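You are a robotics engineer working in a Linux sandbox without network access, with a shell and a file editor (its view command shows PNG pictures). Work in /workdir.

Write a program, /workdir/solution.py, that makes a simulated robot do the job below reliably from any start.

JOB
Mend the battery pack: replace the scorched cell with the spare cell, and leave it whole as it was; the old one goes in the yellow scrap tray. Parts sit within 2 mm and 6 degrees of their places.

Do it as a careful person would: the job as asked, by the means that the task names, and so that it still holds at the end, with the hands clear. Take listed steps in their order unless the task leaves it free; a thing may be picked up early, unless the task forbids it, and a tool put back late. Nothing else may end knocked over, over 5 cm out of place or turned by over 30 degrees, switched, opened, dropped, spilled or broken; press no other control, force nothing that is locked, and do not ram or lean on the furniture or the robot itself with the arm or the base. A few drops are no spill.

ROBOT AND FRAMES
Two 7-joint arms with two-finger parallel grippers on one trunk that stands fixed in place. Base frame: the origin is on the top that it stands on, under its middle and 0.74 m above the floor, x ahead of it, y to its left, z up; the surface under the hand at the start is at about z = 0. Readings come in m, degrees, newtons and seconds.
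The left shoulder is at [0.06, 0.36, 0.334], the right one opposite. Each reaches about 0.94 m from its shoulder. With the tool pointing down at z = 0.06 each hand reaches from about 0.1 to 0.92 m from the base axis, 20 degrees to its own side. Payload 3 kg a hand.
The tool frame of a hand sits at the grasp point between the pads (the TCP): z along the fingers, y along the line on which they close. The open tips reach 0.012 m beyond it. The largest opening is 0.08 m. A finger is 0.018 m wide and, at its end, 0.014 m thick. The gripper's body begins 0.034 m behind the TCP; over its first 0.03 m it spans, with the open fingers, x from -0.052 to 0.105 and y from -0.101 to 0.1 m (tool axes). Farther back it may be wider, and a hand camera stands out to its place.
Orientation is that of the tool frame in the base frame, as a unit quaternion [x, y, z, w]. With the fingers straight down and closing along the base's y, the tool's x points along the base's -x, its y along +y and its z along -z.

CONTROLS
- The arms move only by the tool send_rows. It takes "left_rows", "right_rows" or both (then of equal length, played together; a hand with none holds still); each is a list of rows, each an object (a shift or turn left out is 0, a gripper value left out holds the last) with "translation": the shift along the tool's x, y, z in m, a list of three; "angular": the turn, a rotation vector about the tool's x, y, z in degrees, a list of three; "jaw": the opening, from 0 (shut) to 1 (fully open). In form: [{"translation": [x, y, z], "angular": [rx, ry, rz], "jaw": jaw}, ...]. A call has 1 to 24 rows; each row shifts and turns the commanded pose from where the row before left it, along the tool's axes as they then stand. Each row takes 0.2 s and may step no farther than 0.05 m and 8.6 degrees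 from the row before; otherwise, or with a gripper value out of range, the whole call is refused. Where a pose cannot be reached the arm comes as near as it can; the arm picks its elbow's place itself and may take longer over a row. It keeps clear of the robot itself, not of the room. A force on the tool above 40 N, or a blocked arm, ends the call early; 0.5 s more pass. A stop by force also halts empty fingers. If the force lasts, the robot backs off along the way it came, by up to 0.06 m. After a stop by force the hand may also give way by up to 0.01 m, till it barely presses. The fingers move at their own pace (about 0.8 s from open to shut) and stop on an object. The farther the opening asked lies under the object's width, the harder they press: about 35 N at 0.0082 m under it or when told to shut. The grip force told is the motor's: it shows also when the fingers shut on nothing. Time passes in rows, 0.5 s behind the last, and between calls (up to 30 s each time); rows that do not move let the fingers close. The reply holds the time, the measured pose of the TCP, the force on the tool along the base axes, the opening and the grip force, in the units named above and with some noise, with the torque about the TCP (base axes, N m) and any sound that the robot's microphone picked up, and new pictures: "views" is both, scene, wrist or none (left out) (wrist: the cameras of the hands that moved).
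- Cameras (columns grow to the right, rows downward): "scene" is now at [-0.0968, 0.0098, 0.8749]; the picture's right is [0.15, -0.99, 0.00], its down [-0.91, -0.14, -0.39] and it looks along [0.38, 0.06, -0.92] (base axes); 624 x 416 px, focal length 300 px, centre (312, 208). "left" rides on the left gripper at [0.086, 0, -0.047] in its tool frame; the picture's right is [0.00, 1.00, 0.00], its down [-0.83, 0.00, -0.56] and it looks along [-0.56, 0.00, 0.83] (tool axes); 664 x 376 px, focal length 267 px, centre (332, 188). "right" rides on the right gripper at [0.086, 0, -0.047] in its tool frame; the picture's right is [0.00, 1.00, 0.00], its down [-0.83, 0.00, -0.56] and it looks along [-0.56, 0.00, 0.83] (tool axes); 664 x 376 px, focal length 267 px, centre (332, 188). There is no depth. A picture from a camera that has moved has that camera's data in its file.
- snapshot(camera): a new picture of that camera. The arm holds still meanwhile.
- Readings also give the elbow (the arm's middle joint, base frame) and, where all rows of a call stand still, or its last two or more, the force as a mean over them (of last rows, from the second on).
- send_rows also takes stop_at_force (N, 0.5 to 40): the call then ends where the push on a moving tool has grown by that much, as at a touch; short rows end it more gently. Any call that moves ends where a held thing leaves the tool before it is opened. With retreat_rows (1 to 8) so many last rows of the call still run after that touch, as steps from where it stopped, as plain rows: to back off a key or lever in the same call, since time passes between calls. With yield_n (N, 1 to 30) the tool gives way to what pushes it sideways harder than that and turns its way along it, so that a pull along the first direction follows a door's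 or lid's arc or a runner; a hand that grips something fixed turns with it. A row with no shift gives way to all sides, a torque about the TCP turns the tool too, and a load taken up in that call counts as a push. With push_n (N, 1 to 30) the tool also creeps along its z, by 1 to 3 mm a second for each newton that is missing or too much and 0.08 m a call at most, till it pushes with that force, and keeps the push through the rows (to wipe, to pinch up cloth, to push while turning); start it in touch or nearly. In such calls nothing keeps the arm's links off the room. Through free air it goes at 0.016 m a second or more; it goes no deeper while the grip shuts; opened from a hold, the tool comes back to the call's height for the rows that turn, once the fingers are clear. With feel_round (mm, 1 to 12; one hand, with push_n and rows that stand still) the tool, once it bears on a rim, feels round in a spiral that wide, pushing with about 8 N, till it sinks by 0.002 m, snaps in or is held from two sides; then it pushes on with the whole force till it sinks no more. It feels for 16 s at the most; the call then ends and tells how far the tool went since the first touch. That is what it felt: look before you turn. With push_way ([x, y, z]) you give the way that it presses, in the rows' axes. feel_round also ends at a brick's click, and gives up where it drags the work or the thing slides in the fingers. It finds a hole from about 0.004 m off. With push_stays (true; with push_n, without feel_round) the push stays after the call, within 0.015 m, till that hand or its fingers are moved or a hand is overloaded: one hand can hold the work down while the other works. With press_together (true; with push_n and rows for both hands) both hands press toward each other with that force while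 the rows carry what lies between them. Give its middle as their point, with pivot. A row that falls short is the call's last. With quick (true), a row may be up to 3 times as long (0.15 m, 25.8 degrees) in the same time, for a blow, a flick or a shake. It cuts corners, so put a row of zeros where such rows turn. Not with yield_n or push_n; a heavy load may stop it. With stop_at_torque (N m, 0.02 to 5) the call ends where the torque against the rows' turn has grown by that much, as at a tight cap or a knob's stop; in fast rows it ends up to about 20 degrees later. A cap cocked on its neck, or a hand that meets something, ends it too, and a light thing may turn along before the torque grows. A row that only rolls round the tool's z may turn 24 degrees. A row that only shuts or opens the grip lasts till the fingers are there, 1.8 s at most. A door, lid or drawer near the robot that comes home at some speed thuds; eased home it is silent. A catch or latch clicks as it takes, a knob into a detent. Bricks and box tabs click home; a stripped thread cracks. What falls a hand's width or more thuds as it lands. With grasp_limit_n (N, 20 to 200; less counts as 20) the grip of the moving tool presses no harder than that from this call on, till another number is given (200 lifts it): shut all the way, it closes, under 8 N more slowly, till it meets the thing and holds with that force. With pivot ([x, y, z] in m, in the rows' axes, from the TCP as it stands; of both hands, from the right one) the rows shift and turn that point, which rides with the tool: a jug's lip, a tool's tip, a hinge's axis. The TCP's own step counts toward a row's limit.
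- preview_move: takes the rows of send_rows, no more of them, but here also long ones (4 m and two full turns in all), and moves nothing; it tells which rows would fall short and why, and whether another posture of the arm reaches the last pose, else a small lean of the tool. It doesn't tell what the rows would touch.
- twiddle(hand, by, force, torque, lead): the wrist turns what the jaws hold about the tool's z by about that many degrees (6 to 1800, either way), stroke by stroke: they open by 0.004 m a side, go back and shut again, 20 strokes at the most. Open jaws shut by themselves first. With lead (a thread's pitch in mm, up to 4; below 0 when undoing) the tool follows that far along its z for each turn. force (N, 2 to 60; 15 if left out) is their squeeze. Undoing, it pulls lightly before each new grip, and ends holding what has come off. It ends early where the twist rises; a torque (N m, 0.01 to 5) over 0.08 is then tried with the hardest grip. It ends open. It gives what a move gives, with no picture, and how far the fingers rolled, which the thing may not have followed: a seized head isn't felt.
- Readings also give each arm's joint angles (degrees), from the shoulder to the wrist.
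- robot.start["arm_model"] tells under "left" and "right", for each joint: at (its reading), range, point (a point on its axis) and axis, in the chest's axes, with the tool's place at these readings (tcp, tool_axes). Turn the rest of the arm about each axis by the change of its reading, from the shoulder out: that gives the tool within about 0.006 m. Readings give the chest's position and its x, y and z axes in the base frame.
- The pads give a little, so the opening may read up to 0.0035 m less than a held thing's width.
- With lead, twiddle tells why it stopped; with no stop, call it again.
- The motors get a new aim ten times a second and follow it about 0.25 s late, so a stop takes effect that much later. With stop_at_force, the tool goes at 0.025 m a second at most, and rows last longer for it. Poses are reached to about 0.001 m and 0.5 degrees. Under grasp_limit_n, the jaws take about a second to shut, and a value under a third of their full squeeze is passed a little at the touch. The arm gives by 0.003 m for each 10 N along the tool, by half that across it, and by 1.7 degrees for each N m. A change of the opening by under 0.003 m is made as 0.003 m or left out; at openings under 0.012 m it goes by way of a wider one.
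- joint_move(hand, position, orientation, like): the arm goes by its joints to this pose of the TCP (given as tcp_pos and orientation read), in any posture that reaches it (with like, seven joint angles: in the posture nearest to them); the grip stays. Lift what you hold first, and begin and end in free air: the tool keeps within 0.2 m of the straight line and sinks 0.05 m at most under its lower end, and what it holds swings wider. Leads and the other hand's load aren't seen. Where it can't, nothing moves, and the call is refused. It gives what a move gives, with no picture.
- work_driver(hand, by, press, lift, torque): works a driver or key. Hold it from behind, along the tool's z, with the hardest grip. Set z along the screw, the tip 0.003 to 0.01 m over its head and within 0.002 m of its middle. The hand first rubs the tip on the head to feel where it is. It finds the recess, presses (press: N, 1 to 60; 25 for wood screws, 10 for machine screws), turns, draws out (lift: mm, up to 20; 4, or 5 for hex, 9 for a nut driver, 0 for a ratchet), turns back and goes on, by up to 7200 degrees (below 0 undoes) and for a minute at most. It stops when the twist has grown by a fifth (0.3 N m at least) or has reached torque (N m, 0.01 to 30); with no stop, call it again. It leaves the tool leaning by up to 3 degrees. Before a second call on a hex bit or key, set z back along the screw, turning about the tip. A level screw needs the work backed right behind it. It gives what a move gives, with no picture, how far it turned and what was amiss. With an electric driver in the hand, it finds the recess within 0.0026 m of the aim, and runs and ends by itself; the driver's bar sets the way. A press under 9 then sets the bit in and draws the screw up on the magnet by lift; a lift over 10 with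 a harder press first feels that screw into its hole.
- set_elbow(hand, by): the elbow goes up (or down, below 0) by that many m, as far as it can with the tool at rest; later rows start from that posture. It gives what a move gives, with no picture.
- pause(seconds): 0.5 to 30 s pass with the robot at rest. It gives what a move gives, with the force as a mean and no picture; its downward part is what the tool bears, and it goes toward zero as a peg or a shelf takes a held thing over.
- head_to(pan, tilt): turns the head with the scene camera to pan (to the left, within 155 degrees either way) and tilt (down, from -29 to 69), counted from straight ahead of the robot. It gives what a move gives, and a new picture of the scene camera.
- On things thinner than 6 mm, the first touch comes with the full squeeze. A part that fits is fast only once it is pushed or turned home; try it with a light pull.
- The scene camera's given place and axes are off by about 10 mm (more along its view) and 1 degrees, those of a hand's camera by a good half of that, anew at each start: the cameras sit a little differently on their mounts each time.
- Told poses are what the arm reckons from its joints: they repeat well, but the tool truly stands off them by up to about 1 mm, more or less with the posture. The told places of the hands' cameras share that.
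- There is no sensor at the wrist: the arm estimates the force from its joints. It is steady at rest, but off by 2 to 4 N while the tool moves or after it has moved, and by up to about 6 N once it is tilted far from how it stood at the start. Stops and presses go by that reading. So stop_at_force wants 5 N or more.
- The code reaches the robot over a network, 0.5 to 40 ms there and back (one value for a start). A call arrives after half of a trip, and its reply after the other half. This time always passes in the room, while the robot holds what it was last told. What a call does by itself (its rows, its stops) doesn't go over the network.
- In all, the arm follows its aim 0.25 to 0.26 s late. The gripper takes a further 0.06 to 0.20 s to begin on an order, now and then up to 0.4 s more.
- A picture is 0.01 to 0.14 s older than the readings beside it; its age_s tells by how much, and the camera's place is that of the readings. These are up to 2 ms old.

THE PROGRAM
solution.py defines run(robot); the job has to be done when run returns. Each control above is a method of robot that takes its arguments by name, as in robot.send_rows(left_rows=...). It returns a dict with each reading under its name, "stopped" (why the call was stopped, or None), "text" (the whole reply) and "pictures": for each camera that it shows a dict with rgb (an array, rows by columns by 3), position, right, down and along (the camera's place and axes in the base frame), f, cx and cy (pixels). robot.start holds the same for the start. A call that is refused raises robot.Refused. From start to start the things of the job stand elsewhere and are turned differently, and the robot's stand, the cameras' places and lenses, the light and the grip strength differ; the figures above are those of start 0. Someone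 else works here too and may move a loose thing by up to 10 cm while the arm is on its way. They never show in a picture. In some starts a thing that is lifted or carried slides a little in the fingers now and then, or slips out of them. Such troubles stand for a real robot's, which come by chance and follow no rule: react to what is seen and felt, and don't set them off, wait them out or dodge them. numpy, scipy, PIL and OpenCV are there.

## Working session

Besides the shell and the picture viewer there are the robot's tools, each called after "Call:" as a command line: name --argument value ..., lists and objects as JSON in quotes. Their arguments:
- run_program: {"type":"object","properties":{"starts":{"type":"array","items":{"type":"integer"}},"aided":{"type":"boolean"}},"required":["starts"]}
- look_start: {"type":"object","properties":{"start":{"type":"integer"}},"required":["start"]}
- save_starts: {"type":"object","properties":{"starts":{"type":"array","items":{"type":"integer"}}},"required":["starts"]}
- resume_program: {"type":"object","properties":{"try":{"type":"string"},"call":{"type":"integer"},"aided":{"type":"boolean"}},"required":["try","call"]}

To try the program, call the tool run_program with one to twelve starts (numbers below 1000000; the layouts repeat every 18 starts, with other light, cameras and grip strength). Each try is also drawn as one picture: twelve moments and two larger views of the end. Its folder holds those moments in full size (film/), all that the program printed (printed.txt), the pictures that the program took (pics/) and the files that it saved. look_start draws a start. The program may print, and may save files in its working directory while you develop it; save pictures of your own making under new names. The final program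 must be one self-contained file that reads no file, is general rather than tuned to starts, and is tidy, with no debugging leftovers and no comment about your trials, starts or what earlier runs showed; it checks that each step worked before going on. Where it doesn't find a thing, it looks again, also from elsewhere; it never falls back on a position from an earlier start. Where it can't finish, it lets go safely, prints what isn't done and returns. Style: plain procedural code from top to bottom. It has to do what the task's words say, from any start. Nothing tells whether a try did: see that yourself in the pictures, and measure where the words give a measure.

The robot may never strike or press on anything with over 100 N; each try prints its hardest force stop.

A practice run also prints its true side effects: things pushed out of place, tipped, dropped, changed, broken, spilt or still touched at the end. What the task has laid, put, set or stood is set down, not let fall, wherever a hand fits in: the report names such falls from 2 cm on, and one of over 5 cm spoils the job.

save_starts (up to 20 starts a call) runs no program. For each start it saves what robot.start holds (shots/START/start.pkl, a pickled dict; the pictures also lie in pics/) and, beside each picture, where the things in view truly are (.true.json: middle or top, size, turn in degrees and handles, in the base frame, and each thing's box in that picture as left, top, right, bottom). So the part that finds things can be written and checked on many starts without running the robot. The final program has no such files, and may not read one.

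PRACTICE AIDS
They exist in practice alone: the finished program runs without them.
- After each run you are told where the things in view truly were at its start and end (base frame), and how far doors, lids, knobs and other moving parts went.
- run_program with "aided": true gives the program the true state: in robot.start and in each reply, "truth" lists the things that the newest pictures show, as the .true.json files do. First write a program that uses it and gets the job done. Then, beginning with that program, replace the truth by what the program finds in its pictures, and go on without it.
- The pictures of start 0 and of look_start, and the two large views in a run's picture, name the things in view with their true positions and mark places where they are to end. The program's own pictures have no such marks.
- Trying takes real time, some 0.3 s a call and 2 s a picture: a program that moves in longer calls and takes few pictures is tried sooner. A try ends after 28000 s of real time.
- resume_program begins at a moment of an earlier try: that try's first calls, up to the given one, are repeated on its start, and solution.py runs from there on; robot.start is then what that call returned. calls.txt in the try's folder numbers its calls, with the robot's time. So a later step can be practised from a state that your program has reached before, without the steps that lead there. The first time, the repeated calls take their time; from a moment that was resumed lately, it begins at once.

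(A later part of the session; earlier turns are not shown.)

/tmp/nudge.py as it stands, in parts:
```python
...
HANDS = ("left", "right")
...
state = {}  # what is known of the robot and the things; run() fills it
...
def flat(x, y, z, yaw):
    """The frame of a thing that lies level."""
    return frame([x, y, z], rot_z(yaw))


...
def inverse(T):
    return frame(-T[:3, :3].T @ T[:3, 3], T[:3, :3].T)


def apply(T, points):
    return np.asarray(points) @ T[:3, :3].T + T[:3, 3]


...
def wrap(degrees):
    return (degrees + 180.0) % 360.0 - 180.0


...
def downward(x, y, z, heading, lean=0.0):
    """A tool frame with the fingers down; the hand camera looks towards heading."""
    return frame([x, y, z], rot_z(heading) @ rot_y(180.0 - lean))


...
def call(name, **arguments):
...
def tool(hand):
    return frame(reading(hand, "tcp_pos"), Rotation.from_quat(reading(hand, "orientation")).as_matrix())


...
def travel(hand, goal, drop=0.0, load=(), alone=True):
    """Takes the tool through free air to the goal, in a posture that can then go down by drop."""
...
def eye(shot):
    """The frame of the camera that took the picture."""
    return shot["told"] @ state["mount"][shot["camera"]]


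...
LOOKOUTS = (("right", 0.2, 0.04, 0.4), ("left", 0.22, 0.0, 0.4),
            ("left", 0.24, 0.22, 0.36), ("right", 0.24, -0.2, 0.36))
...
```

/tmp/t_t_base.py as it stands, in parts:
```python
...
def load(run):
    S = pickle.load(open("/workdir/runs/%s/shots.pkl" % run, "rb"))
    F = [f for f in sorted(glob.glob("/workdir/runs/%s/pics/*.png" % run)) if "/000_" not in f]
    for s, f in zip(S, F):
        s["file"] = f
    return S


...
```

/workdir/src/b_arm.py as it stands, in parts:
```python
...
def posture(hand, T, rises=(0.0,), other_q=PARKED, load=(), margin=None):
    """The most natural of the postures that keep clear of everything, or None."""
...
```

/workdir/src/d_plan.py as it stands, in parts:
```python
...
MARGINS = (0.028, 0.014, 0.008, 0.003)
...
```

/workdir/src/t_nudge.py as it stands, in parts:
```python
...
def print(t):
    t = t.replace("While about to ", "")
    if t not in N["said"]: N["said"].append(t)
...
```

```bash
cd /workdir; cat src/z_debug.py; cat runs/046_start1017/printed.txt; md5sum solution.py; cp solution.py src/old/solution_046.py
```

```text
# ================================================================ DEBUG
import copy, inspect, pickle, traceback
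TRUE = {"pack": "battery pack shell", "cover": "pack cover", "board": "protection board", "spare": "spare cell",
        "scorched": "scorched cell", "tray": "yellow scrap tray"}
D = {"shots": [], "fits": [], "summary": [], "lifts": {}}
_print = print


def log(*a):
    open("log.txt", "a").write(" ".join(map(str, ("[%6.1f]" % state["reply"]["time_s"],) + a)) + "\n")


def print(text):
    log("PRINT", text)
    text = text.split(": ", 1)[-1].replace("the ", "")
    text = "slip" if "left tool" in text else text[:48]
    if not D["summary"] or not D["summary"][-1].endswith(text):
        D["summary"].append("%d %s" % (state["reply"]["time_s"], text))


def P(T):
    return "(%.4f %.4f %.4f %.1f)" % (*T[:3, 3], wrap(yaw_of(T)))


def V(T):
    return "[%.1f %.1f %.1f | %.1f %.1f %.1f]" % (*T[:3, 3] * 1000, *np.degrees(Rotation.from_matrix(T[:3, :3]).as_rotvec()))


def brief(x):
    if isinstance(x, np.ndarray):
        return P(x) if x.shape == (4, 4) else str(x.round(1))
    if isinstance(x, dict):
        return "#%s" % x.get("number")
    if isinstance(x, (list, tuple)):
        return "<" + " ".join(map(brief, x[:4])) + ">"
    return "%.4f" % x if isinstance(x, float) else "fn" if callable(x) else str(x)


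def error(name, pose):
    t = next((t for t in D["shots"][-1]["truth"] if t["name"] == TRUE[name]), None)
    if not t:
        return ""
    return "err " + V(inverse(flat(*t["centre"][:2], t["centre"][2] - t["size"][2] / 2, t["yaw"])) @ pose) + " tilt %s" % t["tilt"]


def wrapped(name):
    def decorate(new):
        old = globals()[name]
        globals()[name] = lambda *a, **k: new(old, *a, **k)
    return decorate


def traced(name, before=False, extra=lambda *a: ""):
    @wrapped(name)
    def _(old, *a, **k):
        if before:
            log(name, *map(brief, a))
        result = old(*a, **k)
        if not before:
            log(name, *map(brief, a), "->", brief(result), extra(*a))
        return result


@wrapped("call")
def _(old, name, **k):
    try:
        reply = old(name, **k)
    except state["robot"].Refused as r:
        log("REFUSED", name, str(r)[:200])
        D["summary"].append("REFUSED")
        raise
    D["last"] = reply
    for l in reply["text"].split("\n"):
        if not l.startswith(("left_", "right_", "chest", "head", "time_s", "stops so far")) and "joints allow" not in l and name != "snapshot":
            log("   >>", name, l.split("; the commanded")[0].replace("the force on the tool changed by as much as was asked", "touch"))
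    return reply


@wrapped("picture")
def _(old, hand):
    shot, reply = old(hand), D["last"]
    pic = reply["pictures"][hand]
    tag = next(f.function for f in inspect.stack()[1:] if f.function not in ("_", "<lambda>"))
    keep = {k: copy.deepcopy(v) for k, v in state.items() if k not in ("robot", "reply", "chance")}
    D["shots"].append(dict(camera=hand, tag=tag, truth=reply.get("truth", []), state=keep,
        cam={k: pic[k] for k in ("position", "right", "down", "along", "f", "cx", "cy")},
        tool={h: tool(h) for h in HANDS}, joints={h: joints(h) for h in HANDS},
        width={h: float(reading(h, "width")) for h in HANDS}, held=dict(state["held"]), inside=dict(state["inside"]),
        time=state["reply"]["time_s"]))
    shot["number"], shot["tag"] = len(D["shots"]) - 1, tag
    return shot


for _name in ("refine", "search"):
    @wrapped(_name)
    def _(old, *a, _name=_name):
        result = old(*a)
        D["fits"].append((_name[0], result))
        return result


def qualities():
    return " ".join("%s%.2f" % (k, r[1]) for k, r in D["fits"])


@wrapped("look_for")
def _(old, name, shot, near, *a):
    D["fits"].clear()
    found = old(name, shot, near, *a)
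    pose = state["at"][name] if found else D["fits"][-1][1][0]
    moved = found and shot["tag"] != "survey" and difference(near, pose)[0] > 0.012
    log("see #%d" % shot["number"], shot["camera"], shot["tag"], ":", name, qualities(), P(pose),
        "d " + V(inverse(near) @ pose) if shot["tag"] != "survey" else "", error(name, pose), "MOVED" * bool(moved), "NOT FOUND" * (not found))
    if moved:
        D["summary"].append("%d %s moved" % (state["reply"]["time_s"], name))
    return found


@wrapped("measure_held")
def _(old, hand, name, shot):
    D["fits"].clear()
    before = tool(hand) @ state["in hand"]
    seen = old(hand, name, shot)
    slid = difference(before, state["at"][name])[0] > 0.003
    log("held #%d" % shot["number"], hand, shot["tag"], ":", name, qualities(), "d", V(inverse(before) @ state["at"][name]),
        error(name, state["at"][name]), "SLID" * bool(slid), "UNSEEN" * (not seen))
    if slid or not seen:
        D["summary"].append("%d %s %s" % (state["reply"]["time_s"], name, "slid" if slid else "unseen"))
    return seen


for _name in ("find_astray", "sits_right", "lies_in_tray"):
    @wrapped(_name)
    def _(old, *a, _name=_name):
        D["fits"].clear()
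        result = old(*a)
        name = a[0] if isinstance(a[0], str) else "scorched"
        pose = max((r for k, r in (D["fits"][-1:] if _name == "sits_right" else D["fits"]) if k == "r"), key=lambda r: r[1])[0]
        log(_name, "#%d" % (len(D["shots"]) - 1), name, result, qualities(), P(pose), error(name, pose))
        return result


for _name in ("lay_in", "lead_cover_in"):
    @wrapped(_name)
    def _(old, hand, place, _name=_name):
        result = old(hand, place)
        log(_name, result, V(inverse(state["at"]["pack"] @ place) @ tool(hand) @ state["in hand"]), reading(hand, "force"))
        if not result:
            D["summary"].append("%d RETRY %s" % (state["reply"]["time_s"], state["held"][hand]))
        return result


traced("plan_slide")
for _name in ("recover", "move_aside", "pick", "set_down", "put_aside"):
    traced(_name, True)
traced("take_hold", extra=lambda hand, *a: "%s %s N at %s" % (reading(hand, "width"), reading(hand, "grasp_force"), P(tool(hand))))
traced("calibrate", extra=lambda hand: V(state["mount"][hand]) + " " + error("pack", state["at"]["pack"]))
traced("feel", extra=lambda hand, *a: reading(hand, "force"))
traced("press_home", extra=lambda hand: reading(hand, "force"))
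traced("survey")
traced("scorched_bay")
traced("find_leaflet", extra=lambda shot: P(state.get("leaflet", np.eye(4))))


@wrapped("run")
def _(old, robot):
    try:
        old(robot)
    except Exception:
        log("CRASH", traceback.format_exc())
        D["summary"].append("CRASH " + traceback.format_exc()[-300:])
    _print(" | ".join(D["summary"])[-900:])
    pickle.dump(D["shots"], open("shots.pkl", "wb"))
The pack is mended.
ec310c3172e1edab0290058a33bbad33  solution.py
```

```bash
cd /workdir/runs; awk '{printf "%s:%s(%.1f)%s  ", $1, $2, $2-p, substr($4,1,4); p=$2} END{print ""}' 046_start1017/calls.txt | fold -w 220; ls 046_start1017/film
```

```text
1:1.4(1.4)join  2:3.1(1.7)join  3:3.9(0.8)send  4:6.2(2.3)join  5:6.2(0.0)snap  6:8.1(1.9)send  7:14.9(6.8)join  8:14.9(0.0)snap  9:18.4(3.5)join  10:18.4(0.0)snap  11:21.8(3.4)join  12:21.9(0.1)snap  13:25.4(3.5)join  1
4:25.4(0.0)snap  15:27.9(2.5)join  16:27.9(0.0)snap  17:29.5(1.6)send  18:32.3(2.8)join  19:34.8(2.5)join  20:37.3(2.5)join  21:40.1(2.8)join  22:40.1(0.0)snap  23:43.5(3.4)join  24:43.5(0.0)snap  25:46.1(2.6)join  26:46
.1(0.0)snap  27:48.5(2.4)join  28:48.6(0.1)snap  29:51.7(3.1)join  30:51.7(0.0)snap  31:54.0(2.3)send  32:57.4(3.4)join  33:59.8(2.4)join  34:59.8(0.0)snap  35:62.3(2.5)send  36:69.1(6.8)join  37:69.1(0.0)snap  38:70.8(1
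.7)send  39:70.9(0.1)snap  40:72.0(1.1)send  41:74.8(2.8)send  42:75.9(1.1)send  43:78.0(2.1)send  44:78.0(0.0)snap  45:79.4(1.4)join  46:79.5(0.1)snap  47:80.5(1.0)send  48:84.3(3.8)send  49:85.2(0.9)send  50:87.1(1.9)s
end  51:88.4(1.3)send  52:91.7(3.3)join  53:91.8(0.1)snap  54:93.6(1.8)send  55:93.6(0.0)snap  56:94.8(1.2)send  57:97.5(2.7)send  58:98.6(1.1)send  59:99.6(1.0)send  60:102.2(2.6)join  61:103.7(1.5)join  62:103.7(0.0)sn
ap  63:105.1(1.4)send  64:105.1(0.0)snap  65:106.6(1.5)send  66:109.1(2.5)send  67:110.7(1.6)send  68:111.8(1.1)send  69:112.8(1.0)send  70:113.7(0.9)send  71:114.6(0.9)send  72:115.3(0.7)send  73:117.5(2.2)send  74:119.
4(1.9)send  75:121.9(2.5)join  76:123.9(2.0)join  77:125.6(1.7)send  78:125.6(0.0)snap  79:129.2(3.6)join  80:130.6(1.4)join  81:132.2(1.6)join  82:132.2(0.0)snap  83:133.1(0.9)send  84:136.8(3.7)send  85:137.9(1.1)send 
 86:139.9(2.0)send  87:140.9(1.0)send  88:142.8(1.9)join  89:144.9(2.1)join  90:146.9(2.0)join  91:151.3(4.4)join  92:151.3(0.0)snap  93:153.6(2.3)send  94:153.6(0.0)snap  95:155.3(1.7)send  96:157.3(2.0)send  97:158.4(1
.1)send  98:159.7(1.3)send  99:161.3(1.6)join  100:162.6(1.3)join  101:162.6(0.0)snap  102:163.5(0.9)send  103:167.3(3.8)send  104:168.2(0.9)send  105:170.3(2.1)send  106:171.9(1.6)join  107:172.0(0.1)snap  108:173.5(1.5
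)send  109:174.2(0.7)send  110:174.2(0.0)snap  111:176.2(2.0)send  112:176.2(0.0)snap  113:177.6(1.4)send  114:180.5(2.9)send  115:181.6(1.1)send  116:183.8(2.2)send  117:185.2(1.4)join  118:187.0(1.8)join  119:187.0(0.0
)snap  120:188.0(1.0)send  121:188.0(0.0)snap  122:188.9(0.9)send  123:192.4(3.5)send  124:193.3(0.9)send  125:195.3(2.0)send  126:195.3(0.0)snap  127:196.5(1.2)send  128:199.3(2.8)join  129:203.0(3.7)join  130:207.5(4.5
)join  131:207.5(0.0)snap  132:209.1(1.6)send  133:209.1(0.0)snap  134:210.1(1.0)send  135:213.4(3.3)send  136:214.5(1.1)send  137:216.7(2.2)send  138:222.1(5.4)join  139:222.1(0.0)snap  140:224.8(2.7)send  141:225.6(0.8
)send  142:229.3(3.7)send  143:230.2(0.9)send  144:232.2(2.0)send  145:232.2(0.0)snap  146:233.8(1.6)send  147:236.2(2.4)join  148:239.3(3.1)join  149:242.7(3.4)join  150:242.7(0.0)snap  151:244.3(1.6)send  152:244.3(0.0
)snap  153:245.4(1.1)send  154:248.7(3.3)send  155:249.8(1.1)send  156:252.1(2.3)send  157:252.8(0.7)send  158:252.9(0.1)snap  159:256.0(3.1)send  160:256.8(0.8)send  161:259.1(2.3)send  162:260.0(0.9)send  163:261.8(1.8
)send  164:261.8(0.0)snap  165:264.1(2.3)send  166:267.2(3.1)join  167:272.8(5.6)join  168:272.9(0.1)snap  169:274.4(1.5)send  170:274.5(0.1)snap  171:275.5(1.0)send  172:278.6(3.1)send  173:279.7(1.1)send  174:281.8(2.1
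)send  175:281.9(0.1)snap  176:290.7(8.8)join  177:294.9(4.2)join  178:297.5(2.6)join  179:299.9(2.4)join  180:299.9(0.0)snap  181:303.6(3.7)send  182:304.4(0.8)send  183:306.3(1.9)send  184:307.8(1.5)send  185:309.5(1.7
)send  186:312.1(2.6)send  187:313.0(0.9)send  188:313.9(0.9)send  189:314.8(0.9)send  190:315.8(1.0)send  191:316.7(0.9)send  192:317.6(0.9)send  193:318.7(1.1)send  194:319.7(1.0)send  195:321.6(1.9)send  196:321.6(0.0
)snap  197:324.8(3.2)send  198:325.6(0.8)send  199:325.6(0.0)snap  200:327.3(1.7)send  201:327.3(0.0)snap  202:328.5(1.2)send  203:331.2(2.7)send  204:332.8(1.6)send  205:334.9(2.1)send  206:335.0(0.1)snap  207:336.3(1.3
)join  208:337.4(1.1)join  209:337.4(0.0)snap  210:338.4(1.0)send  211:342.2(3.8)send  212:343.1(0.9)send  213:345.0(1.9)send  214:345.0(0.0)snap  215:349.9(4.9)join  216:352.0(2.1)join  
00_0s.png
01_22s.png
02_46s.png
03_69s.png
04_94s.png
05_111s.png
06_138s.png
07_164s.png
08_207s.png
09_249s.png
10_312s.png
11_352s.png
```

Call:
run_program --starts '[1024,1025,1026,1027,1028,1029,1030,1031,1032,1033,1034,1035]' --aided false

```text
start 1024: the program ran to its end; ended at 274 s after 180 calls; force stops 0; side effects: none; picture: runs/047_start1024/film.png
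truly, at the start (base frame, m): battery pack shell middle [0.295, -0.022, 0.016], turned -109.0 degrees; spare cell middle [0.157, -0.13, 0.009], turned -138.0 degrees; pack cover middle [0.295, -0.022, 0.02], turned -109.0 degrees; scrap top [0.173, 0.261, 0.004], turned -76.0 degrees; leaflet middle [0.518, 0.083, 0.133], turned -94.0 degrees; spare cell rest middle [0.228, -0.215, 0.003], turned -90.0 degrees
truly, at the end (base frame, m): battery pack shell middle [0.292, -0.024, 0.016], turned -110.0 degrees; pack cover middle [0.292, -0.024, 0.02], turned -110.0 degrees; scorched cell middle [0.171, 0.234, 0.013], turned -46.0 degrees; scrap top [0.173, 0.261, 0.004], turned -76.0 degrees
The pack is mended.

start 1025: the program ran to its end; ended at 261 s after 170 calls; force stops 0; side effects: none; picture: runs/047_start1025/film.png
truly, at the start (base frame, m): battery pack shell middle [0.308, 0.036, 0.016], turned -155.0 degrees; spare cell middle [0.198, -0.192, 0.009], turned -163.0 degrees; pack cover middle [0.308, 0.036, 0.02], turned -155.0 degrees; scrap top [0.34, 0.252, 0.004], turned -69.0 degrees; leaflet middle [0.582, 0.15, 0.133], turned -82.0 degrees; yellow scrap tray middle [0.34, 0.252, 0.013], turned -69.0 degrees; spare cell rest middle [0.278, -0.115, 0.003], turned -90.0 degrees
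truly, at the end (base frame, m): battery pack shell middle [0.304, 0.035, 0.016], turned -155.0 degrees; lithium cell middle [0.369, 0.066, 0.012], turned -155.0 degrees; spare cell middle [0.304, 0.035, 0.012], turned -155.0 degrees; lithium cell middle [0.238, 0.006, 0.012], turned -155.0 degrees; protection board middle [0.304, 0.034, 0.025], turned -155.0 degrees; pack cover middle [0.304, 0.035, 0.02], turned -156.0 degrees; scorched cell middle [0.335, 0.251, 0.013], turned -70.0 degrees; scrap top [0.34, 0.252, 0.004], turned -69.0 degrees
The pack is mended.

start 1026: the program ran to its end; ended at 266 s after 175 calls; force stops 0; side effects: none; picture: runs/047_start1026/film.png
truly, at the start (base frame, m): battery pack shell middle [0.283, 0.005, 0.016], turned -53.0 degrees; spare cell middle [0.214, -0.267, 0.009], turned 174.0 degrees; pack cover middle [0.283, 0.005, 0.02], turned -53.0 degrees; scrap top [0.285, 0.25, 0.004], turned -53.0 degrees; leaflet middle [0.532, 0.058, 0.133], turned -91.0 degrees; yellow scrap tray middle [0.285, 0.25, 0.013], turned -53.0 degrees; spare cell rest middle [0.278, -0.165, 0.003], turned -90.0 degrees
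truly, at the end (base frame, m): battery pack shell middle [0.283, 0.002, 0.016], turned -53.0 degrees; pack cover middle [0.283, 0.002, 0.02], turned -53.0 degrees; scorched cell middle [0.284, 0.254, 0.013], turned 126.0 degrees; scrap top [0.285, 0.25, 0.004], turned -53.0 degrees
The pack is mended.

start 1027: the program ran to its end; ended at 267 s after 177 calls; force stops 0; side effects: none; picture: runs/047_start1027/film.png
truly, at the start (base frame, m): battery pack shell middle [0.266, -0.022, 0.016], turned -131.0 degrees; spare cell middle [0.227, -0.298, 0.009], turned -157.0 degrees; pack cover middle [0.266, -0.022, 0.02], turned -131.0 degrees; scrap top [0.223, 0.217, 0.004], turned -106.0 degrees; leaflet middle [0.51, -0.051, 0.133], turned -95.0 degrees; spare cell rest middle [0.278, -0.215, 0.003], turned -90.0 degrees
truly, at the end (base frame, m): battery pack shell middle [0.266, -0.026, 0.016], turned -131.0 degrees; pack cover middle [0.266, -0.026, 0.02], turned -131.0 degrees; scorched cell middle [0.226, 0.221, 0.013], turned -15.0 degrees; scrap top [0.223, 0.217, 0.004], turned -106.0 degrees
The pack is mended.

start 1028: the program ran to its end; ended at 314 s after 202 calls; force stops 0; side effects: none; picture: runs/047_start1028/film.png
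truly, at the start (base frame, m): battery pack shell middle [0.246, 0.094, 0.016], turned -128.0 degrees; spare cell middle [0.228, -0.081, 0.009], turned -92.0 degrees; pack cover middle [0.246, 0.094, 0.02], turned -128.0 degrees; leaflet middle [0.516, 0.156, 0.133], turned -80.0 degrees; yellow scrap tray middle [0.238, 0.299, 0.013], turned -78.0 degrees
truly, at the end (base frame, m): battery pack shell middle [0.243, 0.093, 0.016], turned -128.0 degrees; pack cover middle [0.243, 0.093, 0.02], turned -128.0 degrees; scorched cell middle [0.241, 0.286, 0.013], turned 11.0 degrees
While about to put the scorched cell in the tray: the scorched could not be lifted (stopped in row 7 (right hand): the held thing left the tool; the commanded pose is now the measured one).
The pack is mended.

start 1029: the program ran to its end; ended at 375 s after 231 calls; force stops 0; side effects: none; picture: runs/047_start1029/film.png
truly, at the start (base frame, m): battery pack shell middle [0.18, 0.144, 0.016], turned -82.0 degrees; spare cell middle [0.197, -0.076, 0.009], turned 177.0 degrees; pack cover middle [0.18, 0.144, 0.02], turned -82.0 degrees; scrap top [0.346, 0.118, 0.004], turned -163.0 degrees; leaflet middle [0.586, 0.096, 0.133], turned -104.0 degrees; yellow scrap tray middle [0.346, 0.118, 0.013], turned -163.0 degrees; spare cell rest middle [0.278, -0.115, 0.003], turned -90.0 degrees
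truly, at the end (base frame, m): battery pack shell middle [0.179, 0.144, 0.016], turned -82.0 degrees; lithium cell middle [0.168, 0.216, 0.012], turned -82.0 degrees; spare cell middle [0.179, 0.145, 0.012], turned -82.0 degrees; lithium cell middle [0.189, 0.072, 0.012], turned -82.0 degrees; pack cover middle [0.179, 0.144, 0.02], turned -82.0 degrees; scorched cell middle [0.344, 0.125, 0.013], turned -163.0 degrees; scrap top [0.346, 0.118, 0.004], turned -163.0 degrees
While about to take the cover off: the left hand cannot reach its next place.
The pack is mended.

start 1030: the program ran to its end; ended at 297 s after 187 calls; force stops 0; side effects: none; picture: runs/047_start1030/film.png
truly, at the start (base frame, m): battery pack shell middle [0.278, 0.081, 0.016], turned -96.0 degrees; spare cell middle [0.165, -0.091, 0.009], turned 15.0 degrees; pack cover middle [0.278, 0.081, 0.02], turned -96.0 degrees; scrap top [0.209, 0.307, 0.004], turned -97.0 degrees; leaflet middle [0.514, 0.077, 0.133], turned -93.0 degrees; yellow scrap tray middle [0.209, 0.307, 0.013], turned -97.0 degrees
truly, at the end (base frame, m): battery pack shell middle [0.277, 0.079, 0.016], turned -96.0 degrees; pack cover middle [0.277, 0.079, 0.02], turned -96.0 degrees; scorched cell middle [0.208, 0.285, 0.013], turned -7.0 degrees; scrap top [0.209, 0.307, 0.004], turned -97.0 degrees
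While about to put the spare cell in: the spare is not where it was.
The pack is mended.

start 1031: the program ran to its end; ended at 302 s after 202 calls; force stops 0; side effects: none; picture: runs/047_start1031/film.png
truly, at the start (base frame, m): battery pack shell middle [0.197, 0.001, 0.016], turned -111.0 degrees; spare cell middle [0.162, -0.201, 0.009], turned -158.0 degrees; pack cover middle [0.197, 0.001, 0.02], turned -111.0 degrees; leaflet middle [0.587, -0.042, 0.133], turned -78.0 degrees; yellow scrap tray middle [0.314, 0.262, 0.013], turned -92.0 degrees; spare cell rest middle [0.278, -0.215, 0.003], turned -90.0 degrees
truly, at the end (base frame, m): battery pack shell middle [0.196, 0.0, 0.016], turned -111.0 degrees; lithium cell middle [0.222, 0.067, 0.012], turned -111.0 degrees; spare cell middle [0.196, 0.0, 0.012], turned -112.0 degrees; lithium cell middle [0.17, -0.066, 0.012], turned -111.0 degrees; protection board middle [0.197, 0.0, 0.025], turned -111.0 degrees; pack cover middle [0.196, 0.0, 0.02], turned -112.0 degrees
The pack is mended.

start 1032: the program ran to its end; ended at 280 s after 185 calls; force stops 0; side effects: none; picture: runs/047_start1032/film.png
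truly, at the start (base frame, m): battery pack shell middle [0.284, -0.033, 0.016], turned -123.0 degrees; spare cell middle [0.218, -0.346, 0.009], turned -172.0 degrees; pack cover middle [0.284, -0.033, 0.02], turned -123.0 degrees; scrap top [0.349, 0.178, 0.004], turned -90.0 degrees; leaflet middle [0.583, -0.075, 0.133], turned -87.0 degrees; yellow scrap tray middle [0.349, 0.178, 0.013], turned -90.0 degrees; spare cell rest middle [0.191, -0.236, 0.003], turned -72.0 degrees
truly, at the end (base frame, m): battery pack shell middle [0.282, -0.036, 0.016], turned -122.0 degrees; lithium cell middle [0.321, 0.024, 0.012], turned -122.0 degrees; spare cell middle [0.282, -0.036, 0.012], turned -122.0 degrees; lithium cell middle [0.244, -0.097, 0.012], turned -122.0 degrees; protection board middle [0.282, -0.036, 0.025], turned -122.0 degrees; pack cover middle [0.282, -0.036, 0.02], turned -122.0 degrees; scorched cell middle [0.353, 0.18, 0.013], turned -90.0 degrees; scrap top [0.349, 0.178, 0.004], turned -90.0 degrees
The pack is mended.

start 1033: the program ran to its end; ended at 267 s after 172 calls; force stops 0; side effects: none; picture: runs/047_start1033/film.png
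truly, at the start (base frame, m): battery pack shell middle [0.356, 0.074, 0.016], turned -100.0 degrees; spare cell middle [0.358, -0.133, 0.009], turned -23.0 degrees; pack cover middle [0.356, 0.074, 0.02], turned -100.0 degrees; scrap top [0.234, 0.138, 0.004], turned -119.0 degrees; leaflet middle [0.573, -0.062, 0.133], turned -100.0 degrees
truly, at the end (base frame, m): battery pack shell middle [0.356, 0.071, 0.016], turned -99.0 degrees; pack cover middle [0.356, 0.071, 0.02], turned -99.0 degrees; scorched cell middle [0.231, 0.144, 0.013], turned -119.0 degrees; scrap top [0.234, 0.138, 0.004], turned -119.0 degrees
The pack is mended.

start 1034: the program ran to its end; ended at 332 s after 213 calls; force stops 0; side effects: none; picture: runs/047_start1034/film.png
truly, at the start (base frame, m): battery pack shell middle [0.292, 0.027, 0.016], turned -93.0 degrees; spare cell middle [0.142, 0.034, 0.009], turned 176.0 degrees; pack cover middle [0.292, 0.027, 0.02], turned -93.0 degrees; scrap top [0.386, 0.305, 0.004], turned -52.0 degrees; leaflet middle [0.582, -0.013, 0.133], turned -92.0 degrees; yellow scrap tray middle [0.386, 0.305, 0.013], turned -52.0 degrees; spare cell rest middle [0.278, -0.165, 0.003], turned -90.0 degrees
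truly, at the end (base frame, m): battery pack shell middle [0.292, 0.024, 0.016], turned -93.0 degrees; spare cell middle [0.292, 0.022, 0.012], turned -93.0 degrees; protection board middle [0.292, 0.024, 0.025], turned -93.0 degrees; pack cover middle [0.292, 0.024, 0.02], turned -93.0 degrees; scorched cell middle [0.384, 0.306, 0.013], turned -50.0 degrees; scrap top [0.386, 0.305, 0.004], turned -52.0 degrees
While about to put the spare cell in: the spare could not be lifted (stopped in row 6 (right hand): the held thing left the tool; the commanded pose is now the measured one).
While about to put the spare cell in: the spare has moved.
The pack is mended.

start 1035: the program ran to its end; ended at 448 s after 279 calls; force stops 0; side effects: none; picture: runs/047_start1035/film.png
truly, at the start (base frame, m): battery pack shell middle [0.343, 0.071, 0.016], turned -102.0 degrees; spare cell middle [0.195, -0.075, 0.009], turned 122.0 degrees; pack cover middle [0.343, 0.071, 0.02], turned -102.0 degrees; scrap top [0.287, 0.311, 0.004], turned -87.0 degrees; leaflet middle [0.522, 0.1, 0.133], turned -94.0 degrees; yellow scrap tray middle [0.287, 0.311, 0.013], turned -87.0 degrees
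truly, at the end (base frame, m): battery pack shell middle [0.319, 0.076, 0.016], turned -101.0 degrees; lithium cell middle [0.333, 0.148, 0.012], turned -101.0 degrees; spare cell middle [0.319, 0.076, 0.012], turned -101.0 degrees; lithium cell middle [0.304, 0.007, 0.012], turned -101.0 degrees; protection board middle [0.319, 0.076, 0.025], turned -101.0 degrees; pack cover middle [0.319, 0.076, 0.02], turned -101.0 degrees; scorched cell middle [0.292, 0.294, 0.013], turned -88.0 degrees; scrap top [0.287, 0.311, 0.004], turned -87.0 degrees
While about to put the board back: the board has moved.
While about to snap the cover on: the left arm did not get through (stopped (left hand): the held thing left the tool; the commanded pose is now the measured one).
While about to snap the cover on: the left hand cannot reach its next place.
The pack is mended.
```

View /workdir/runs/047_start1031/film.png

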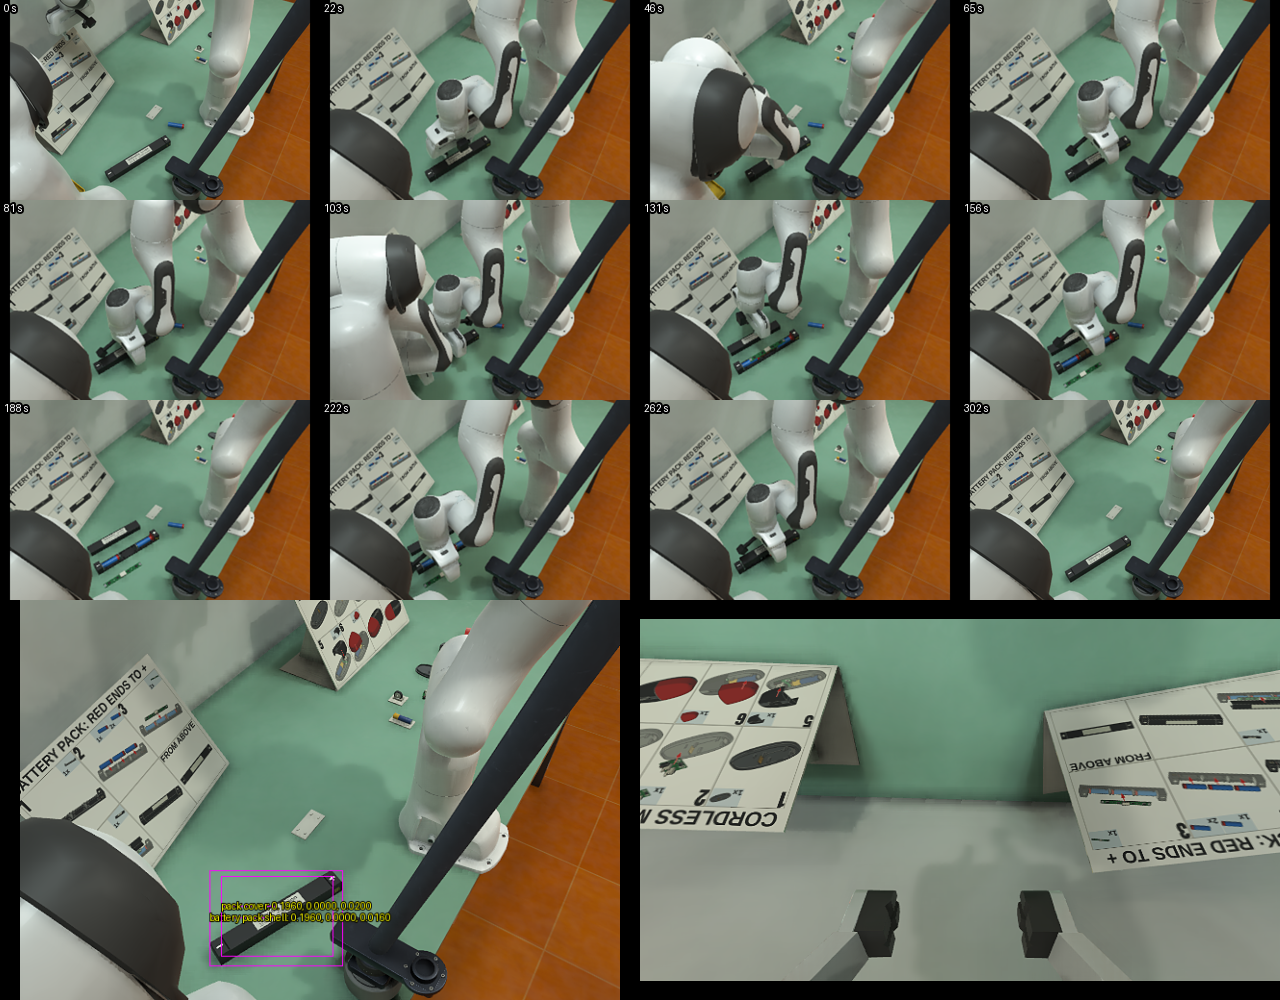

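View /workdir/runs/047_start1035/film.png

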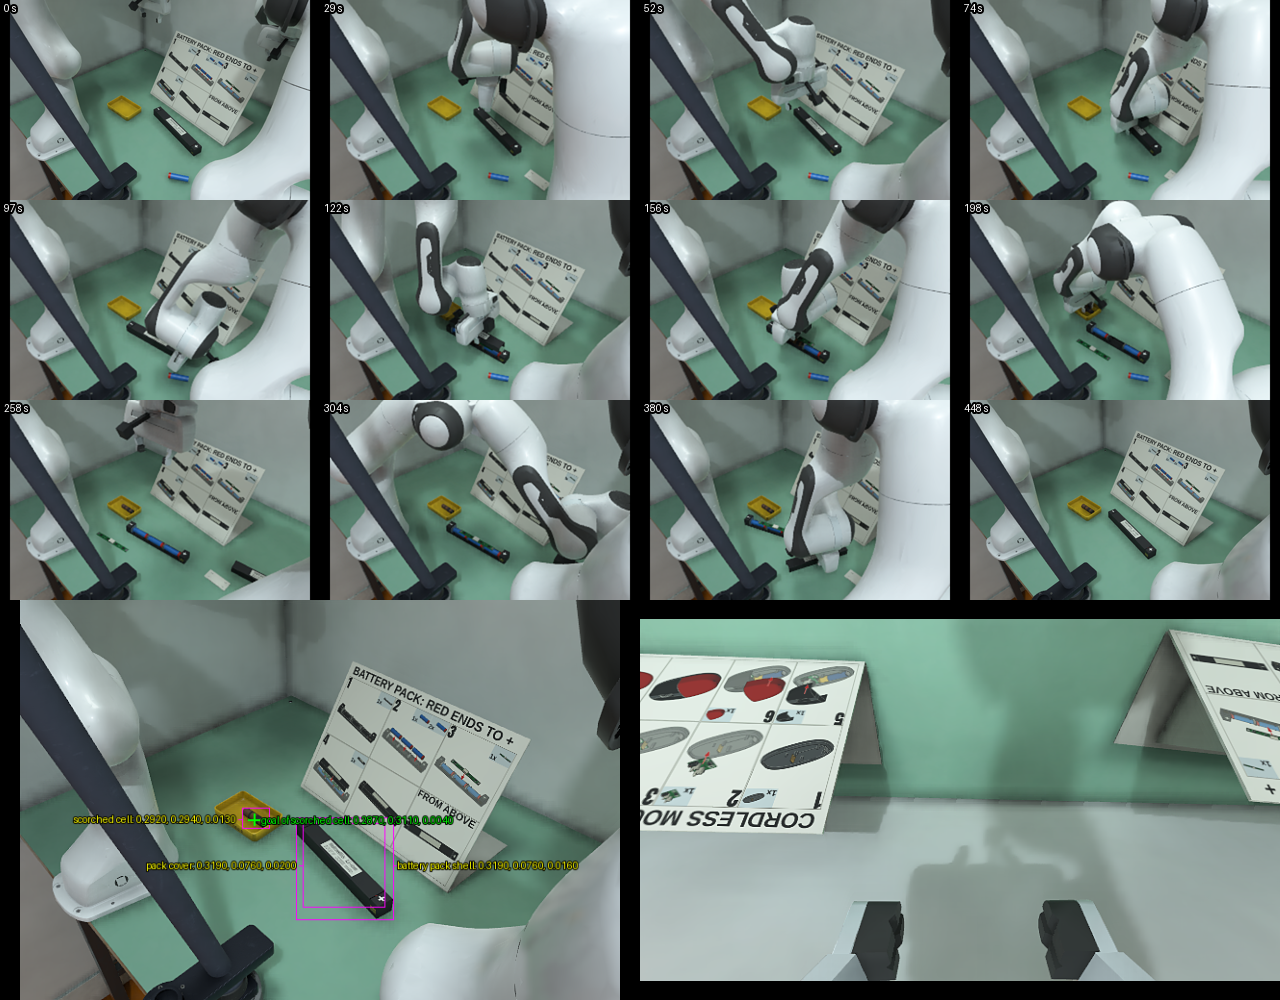

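```bash
cd /workdir/runs; ls 047_start1031/pics | tr '\n' ' ' | fold -w 200; echo; ls 047_start1034/pics | tr '\n' ' '| fold -w 200; echo; awk '{printf "%s:%s(%.1f)%s  ", $1, $2, $2-p, substr($4,1,4); p=$2} END{print ""}' 047_start1034/calls.txt | fold -w 220 | tail -9; ls ../src
```

```text
000_left.json 000_left.png 000_right.json 000_right.png 000_scene.json 000_scene.png 008_right.json 008_right.png 012_right.json 012_right.png 014_right.json 014_right.png 017_right.json 017_right.png
 019_right.json 019_right.png 022_right.json 022_right.png 027_left.json 027_left.png 030_left.json 030_left.png 033_left.json 033_left.png 035_left.json 035_left.png 037_left.json 037_left.png 042_ri
ght.json 042_right.png 047_right.json 047_right.png 049_right.json 049_right.png 055_right.json 055_right.png 058_right.json 058_right.png 068_left.json 068_left.png 070_left.json 070_left.png 079_rig
ht.json 079_right.png 081_right.json 081_right.png 095_right.json 095_right.png 098_right.json 098_right.png 106_right.json 106_right.png 109_right.json 109_right.png 116_right.json 116_right.png 123_
right.json 123_right.png 126_right.json 126_right.png 128_right.json 128_right.png 135_right.json 135_right.png 137_right.json 137_right.png 143_right.json 143_right.png 149_left.json 149_left.png 151
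_left.json 151_left.png 158_left.json 158_left.png 165_left.json 165_left.png 170_right.json 170_right.png 172_right.json 172_right.png 178_right.json 178_right.png 185_right.json 185_right.png 188_ri
ght.json 188_right.png 190_right.json 190_right.png 196_right.json 196_right.png 198_right.json 198_right.png 215_right.json 215_right.png 219_right.json 219_right.png 221_right.json 221_right.png 226
_right.json 226_right.png 228_right.json 228_right.png 234_right.json 234_right.png 
000_left.json 000_left.png 000_right.json 000_right.png 000_scene.json 000_scene.png 007_right.json 007_right.png 011_right.json 011_right.png 013_right.json 013_right.png 016_right.json 016_right.png
 018_right.json 018_right.png 021_right.json 021_right.png 026_left.json 026_left.png 028_left.json 028_left.png 031_left.json 031_left.png 033_left.json 033_left.png 035_left.json 035_left.png 041_ri
ght.json 041_right.png 046_left.json 046_left.png 048_left.json 048_left.png 056_right.json 056_right.png 058_right.json 058_right.png 072_right.json 072_right.png 074_right.json 074_right.png 083_rig
ht.json 083_right.png 086_right.json 086_right.png 094_right.json 094_right.png 101_right.json 101_right.png 105_right.json 105_right.png 107_right.json 107_right.png 117_right.json 117_right.png 119_
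right.json 119_right.png 125_right.json 125_right.png 131_right.json 131_right.png 133_right.json 133_right.png 144_right.json 144_right.png 149_left.json 149_left.png 151_left.json 151_left.png 159_r
ight.json 159_right.png 163_right.json 163_right.png 165_right.json 165_right.png 171_right.json 171_right.png 179_right.json 179_right.png 182_right.json 182_right.png 188_right.json 188_right.png 19
5_right.json 195_right.png 198_right.json 198_right.png 200_right.json 200_right.png 207_right.json 207_right.png 213_right.json 213_right.png 217_right.json 217_right.png 219_right.json 219_right.png
 224_right.json 224_right.png 226_right.json 226_right.png 247_right.json 247_right.png 
ap  120:191.2(2.8)send  121:193.6(2.4)join  122:196.9(3.3)join  123:196.9(0.0)snap  124:198.5(1.6)send  125:198.5(0.0)snap  126:199.7(1.2)send  127:201.0(1.3)send  128:201.8(0.8)send  129:202.5(0.7)send  130:205.9(3.4)jo
in  131:208.4(2.5)join  132:208.4(0.0)snap  133:212.3(3.9)send  134:218.0(5.7)join  135:218.0(0.0)snap  136:219.6(1.6)send  137:219.7(0.1)snap  138:220.6(0.9)send  139:223.8(3.2)send  140:225.4(1.6)send  141:227.8(2.4)se
nd  142:229.1(1.3)join  143:229.1(0.0)snap  144:230.0(0.9)send  145:233.8(3.8)send  146:234.7(0.9)send  147:236.6(1.9)send  148:237.8(1.2)send  149:241.1(3.3)join  150:241.1(0.0)snap  151:242.7(1.6)send  152:242.7(0.0)sn
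ap  153:243.8(1.1)send  154:247.1(3.3)send  155:248.3(1.2)send  156:250.4(2.1)send  157:254.5(4.1)join  158:254.5(0.0)snap  159:257.6(3.1)send  160:258.4(0.8)send  161:262.1(3.7)send  162:263.1(1.0)send  163:265.0(1.9)se
nd  164:265.0(0.0)snap  165:267.1(2.1)send  166:268.6(1.5)join  167:268.6(0.0)snap  168:270.1(1.5)send  169:270.2(0.1)snap  170:271.1(0.9)send  171:274.5(3.4)send  172:275.6(1.1)send  173:277.8(2.2)send  174:278.7(0.9)se
nd  175:278.8(0.1)snap  176:281.6(2.8)send  177:282.4(0.8)send  178:284.3(1.9)send  179:285.2(0.9)send  180:287.0(1.8)send  181:287.0(0.0)snap  182:288.9(1.9)send  183:290.6(1.7)send  184:290.7(0.1)snap  185:292.2(1.5)se
nd  186:292.2(0.0)snap  187:293.2(1.0)send  188:296.3(3.1)send  189:297.9(1.6)send  190:300.1(2.2)send  191:300.1(0.0)snap  192:301.4(1.3)send  193:301.5(0.1)snap  194:304.9(3.4)send  195:305.6(0.7)send  196:307.6(2.0)se
nd  197:309.1(1.5)send  198:310.3(1.2)send  199:311.8(1.5)send  200:314.7(2.9)send  201:315.6(0.9)send  202:316.6(1.0)send  203:317.5(0.9)send  204:318.4(0.9)send  205:319.4(1.0)send  206:320.3(0.9)send  207:321.3(1.0)se
nd  208:322.2(0.9)send  209:323.4(1.2)send  210:324.3(0.9)send  211:326.2(1.9)send  212:326.3(0.1)snap  213:331.9(5.6)join  
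a_head.py
b_arm.py
build.sh
c_move.py
d_plan.py
dry.sh
e_look.py
e_see.py
e_stub.py
ed.py
f_job.py
lint.py
nudge.sh
old
par.sh
t.sh
t_b.py
t_base.py
t_c.py
t_cal.py
t_cal2.py
t_cal3.py
t_cv.py
t_data.py
t_dry.py
t_h.py
t_ih.py
t_l.py
t_m.py
t_map.py
t_map2.py
t_nudge.py
t_o.py
t_park.py
t_plan.py
t_r.py
t_reach.py
t_reach2.py
t_res.py
t_w.py
t_x.py
t_y.py
t_z.py
x_drag.py
x_fall.py
x_grips.py
x_near.py
x_play.py
x_pull.py
x_re.py
x_re2.py
x_re3.py
x_re4.py
x_set.py
x_skew.py
x_yplay.py
z_debug.py
z_drop.py
```

```bash
cd /workdir/src; cat build.sh; cat > x_measure.py <<'EOF'


def run(robot):
    state.clear()
    state.update({"robot": robot, "reply": robot.start, "chance": np.random.default_rng(0),
                  "mount": {hand: np.eye(4) for hand in HANDS}, "calibrated": set(),
                  "margin": MARGINS[0], "any grip": False, "failed": [], "at": {}, "inside": {}, "held": {},
                  "astray": set(), "latched": True})
    state["aim"] = {hand: tool(hand) for hand in HANDS}
    seen = {}

    def note(reply):
        for t in reply.get("truth", []):
            seen[t["name"] + (str(np.round(t["centre"], 2)) if "lithium" in t["name"] else "")] = t
    note(robot.start)
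    for hand, *place in LOOKOUTS[:3]:
        travel(hand, downward(*place, 0, -10))
        note(call("snapshot", camera=hand))
    P = seen["battery pack shell"]
    T = flat(*P["centre"][:2], 0, P["yaw"])
    for heading in (90, 270, 0, 180):
        if "spare cell" in seen and "protection board" in seen:
            break
        for hand in HANDS:
            view = T @ downward(0, 0, 0.3, heading)
            if posture(hand, view) is not None:
                travel(hand, view)
                note(call("snapshot", camera=hand))
                break
    for name in ("spare cell", "protection board", "pack cover"):
        t = seen.get(name)
        print(name, t and ((apply(inverse(T), t["centre"]) * 1000).round(1), round(wrap(t["yaw"] - P["yaw"]), 1), t["tilt"]))
    Y = seen.get("yellow scrap tray") or seen["scrap top"]
    t = seen.get("scorched cell")
    print("scorched in tray frame", t and (apply(inverse(flat(*Y["centre"][:2], 0, Y["yaw"])), t["centre"]) * 1000).round(1))
EOF
./build.sh x_measure.py; tail -1 ../runs/047_start1031/calls.txt ../runs/047_start1034/calls.txt 2>/dev/null || for s in 1031 1034; do tail -n1 ../runs/047_start$s/calls.txt; done
```

```text
#!/bin/bash
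# build.sh [extra files]
cd /workdir/src; cat a_head.py b_arm.py c_move.py d_plan.py e_see.py e_look.py f_job.py "$@" > ../solution.py; python3 -m py_compile ../solution.py
202 302.0 s joint_move
213 331.9 s joint_move
```

Call:
resume_program --try "047_start1034" --call 213 --aided true

```text
start 1034: the program ran to its end; ended at 355 s after 16 calls; force stops 0; side effects: none; picture: runs/048_start1034/film.png
truly, at the start (base frame, m): battery pack shell middle [0.292, 0.027, 0.016], turned -93.0 degrees; spare cell middle [0.142, 0.034, 0.009], turned 176.0 degrees; pack cover middle [0.292, 0.027, 0.02], turned -93.0 degrees; scrap top [0.386, 0.305, 0.004], turned -52.0 degrees; leaflet middle [0.582, -0.013, 0.133], turned -92.0 degrees; yellow scrap tray middle [0.386, 0.305, 0.013], turned -52.0 degrees; spare cell rest middle [0.278, -0.165, 0.003], turned -90.0 degrees
truly, at the end (base frame, m): battery pack shell middle [0.292, 0.024, 0.016], turned -93.0 degrees; pack cover middle [0.292, 0.024, 0.02], turned -93.0 degrees; scorched cell middle [0.384, 0.306, 0.013], turned -50.0 degrees; scrap top [0.386, 0.305, 0.004], turned -52.0 degrees; spare cell rest middle [0.278, -0.165, 0.003], turned -90.0 degrees; leaflet middle [0.582, -0.013, 0.133], turned -92.0 degrees; yellow scrap tray middle [0.386, 0.305, 0.013], turned -52.0 degrees
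spare cell (array([ 2. ,  0.1, 12. ]), 0.0, 101)
protection board None
pack cover (array([ 0.,  0., 20.]), 0.0, 0)
scorched in tray frame [-2. -1. 13.]
```

Call:
resume_program --try "047_start1031" --call 202 --aided true

```text
start 1031: the program ran to its end; ended at 326 s after 16 calls; force stops 0; side effects: none; picture: runs/049_start1031/film.png
truly, at the start (base frame, m): battery pack shell middle [0.197, 0.001, 0.016], turned -111.0 degrees; spare cell middle [0.162, -0.201, 0.009], turned -158.0 degrees; pack cover middle [0.197, 0.001, 0.02], turned -111.0 degrees; leaflet middle [0.587, -0.042, 0.133], turned -78.0 degrees; yellow scrap tray middle [0.314, 0.262, 0.013], turned -92.0 degrees; spare cell rest middle [0.278, -0.215, 0.003], turned -90.0 degrees
truly, at the end (base frame, m): battery pack shell middle [0.196, 0.0, 0.016], turned -111.0 degrees; pack cover middle [0.196, 0.0, 0.02], turned -112.0 degrees; scorched cell middle [0.312, 0.265, 0.013], turned -92.0 degrees; scrap top [0.314, 0.262, 0.004], turned -92.0 degrees; spare cell rest middle [0.278, -0.215, 0.003], turned -90.0 degrees; yellow scrap tray middle [0.314, 0.262, 0.013], turned -92.0 degrees; leaflet middle [0.587, -0.042, 0.133], turned -78.0 degrees
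spare cell (array([ 0.,  0., 12.]), -1.0, 4)
protection board None
pack cover (array([ 0.,  0., 20.]), -1.0, 0)
scorched in tray frame [-2.9 -2.1 13. ]
```

```bash
cd /workdir; python3 - <<'EOF'
import json,glob,pickle
seen={}
for f in glob.glob('shots/*/pics/*.true.json')[:40]+glob.glob('shots/*/*.true.json')[:40]:
    d=json.load(open(f))
    for t in (d if isinstance(d,list) else d.get('things',[])):
        seen.setdefault(t['name'],t)
for k,v in seen.items(): print(k,v.get('size'))
EOF
cat runs/047_start1034/pics/188_right.json; echo; grep -n snapshot runs/047_start1034/calls.txt | awk '{print $1}' | cut -d: -f1 | tr '\n' ' '; echo; ls runs/047_start1034/pics/*.png | sed 's/.*\///' | grep -v ^000 | tr '\n' ' '
```

```text
battery pack shell [0.26, 0.034, 0.031]
spare cell [0.064, 0.018, 0.018]
pack cover [0.215, 0.034, 0.023]
scrap [0.124, 0.079]
leaflet [0.42, 0.193, 0.265]
yellow scrap tray [0.13, 0.085, 0.025]
spare cell rest [0.076, 0.036, 0.007]
{"position": [0.2348, 0.1634, 0.1017], "right": [0.9982, -0.0606, -0.002], "down": [-0.0489, -0.8239, 0.5647], "along": [-0.0359, -0.5636, -0.8253], "f": 267.2, "cx": 332.0, "cy": 188.0, "age_s": 0.028}
6 9 11 13 15 17 21 23 25 27 29 33 37 39 45 47 58 60 67 69 76 82 85 87 95 97 102 107 109 119 123 125 132 135 137 143 150 152 158 164 167 169 175 181 184 186 191 193 212 
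007_right.png 011_right.png 013_right.png 016_right.png 018_right.png 021_right.png 026_left.png 028_left.png 031_left.png 033_left.png 035_left.png 041_right.png 046_left.png 048_left.png 056_right.png 058_right.png 072_right.png 074_right.png 083_right.png 086_right.png 094_right.png 101_right.png 105_right.png 107_right.png 117_right.png 119_right.png 125_right.png 131_right.png 133_right.png 144_right.png 149_left.png 151_left.png 159_right.png 163_right.png 165_right.png 171_right.png 179_right.png 182_right.png 188_right.png 195_right.png 198_right.png 200_right.png 207_right.png 213_right.png 217_right.png 219_right.png 224_right.png 226_right.png 247_right.png 
```

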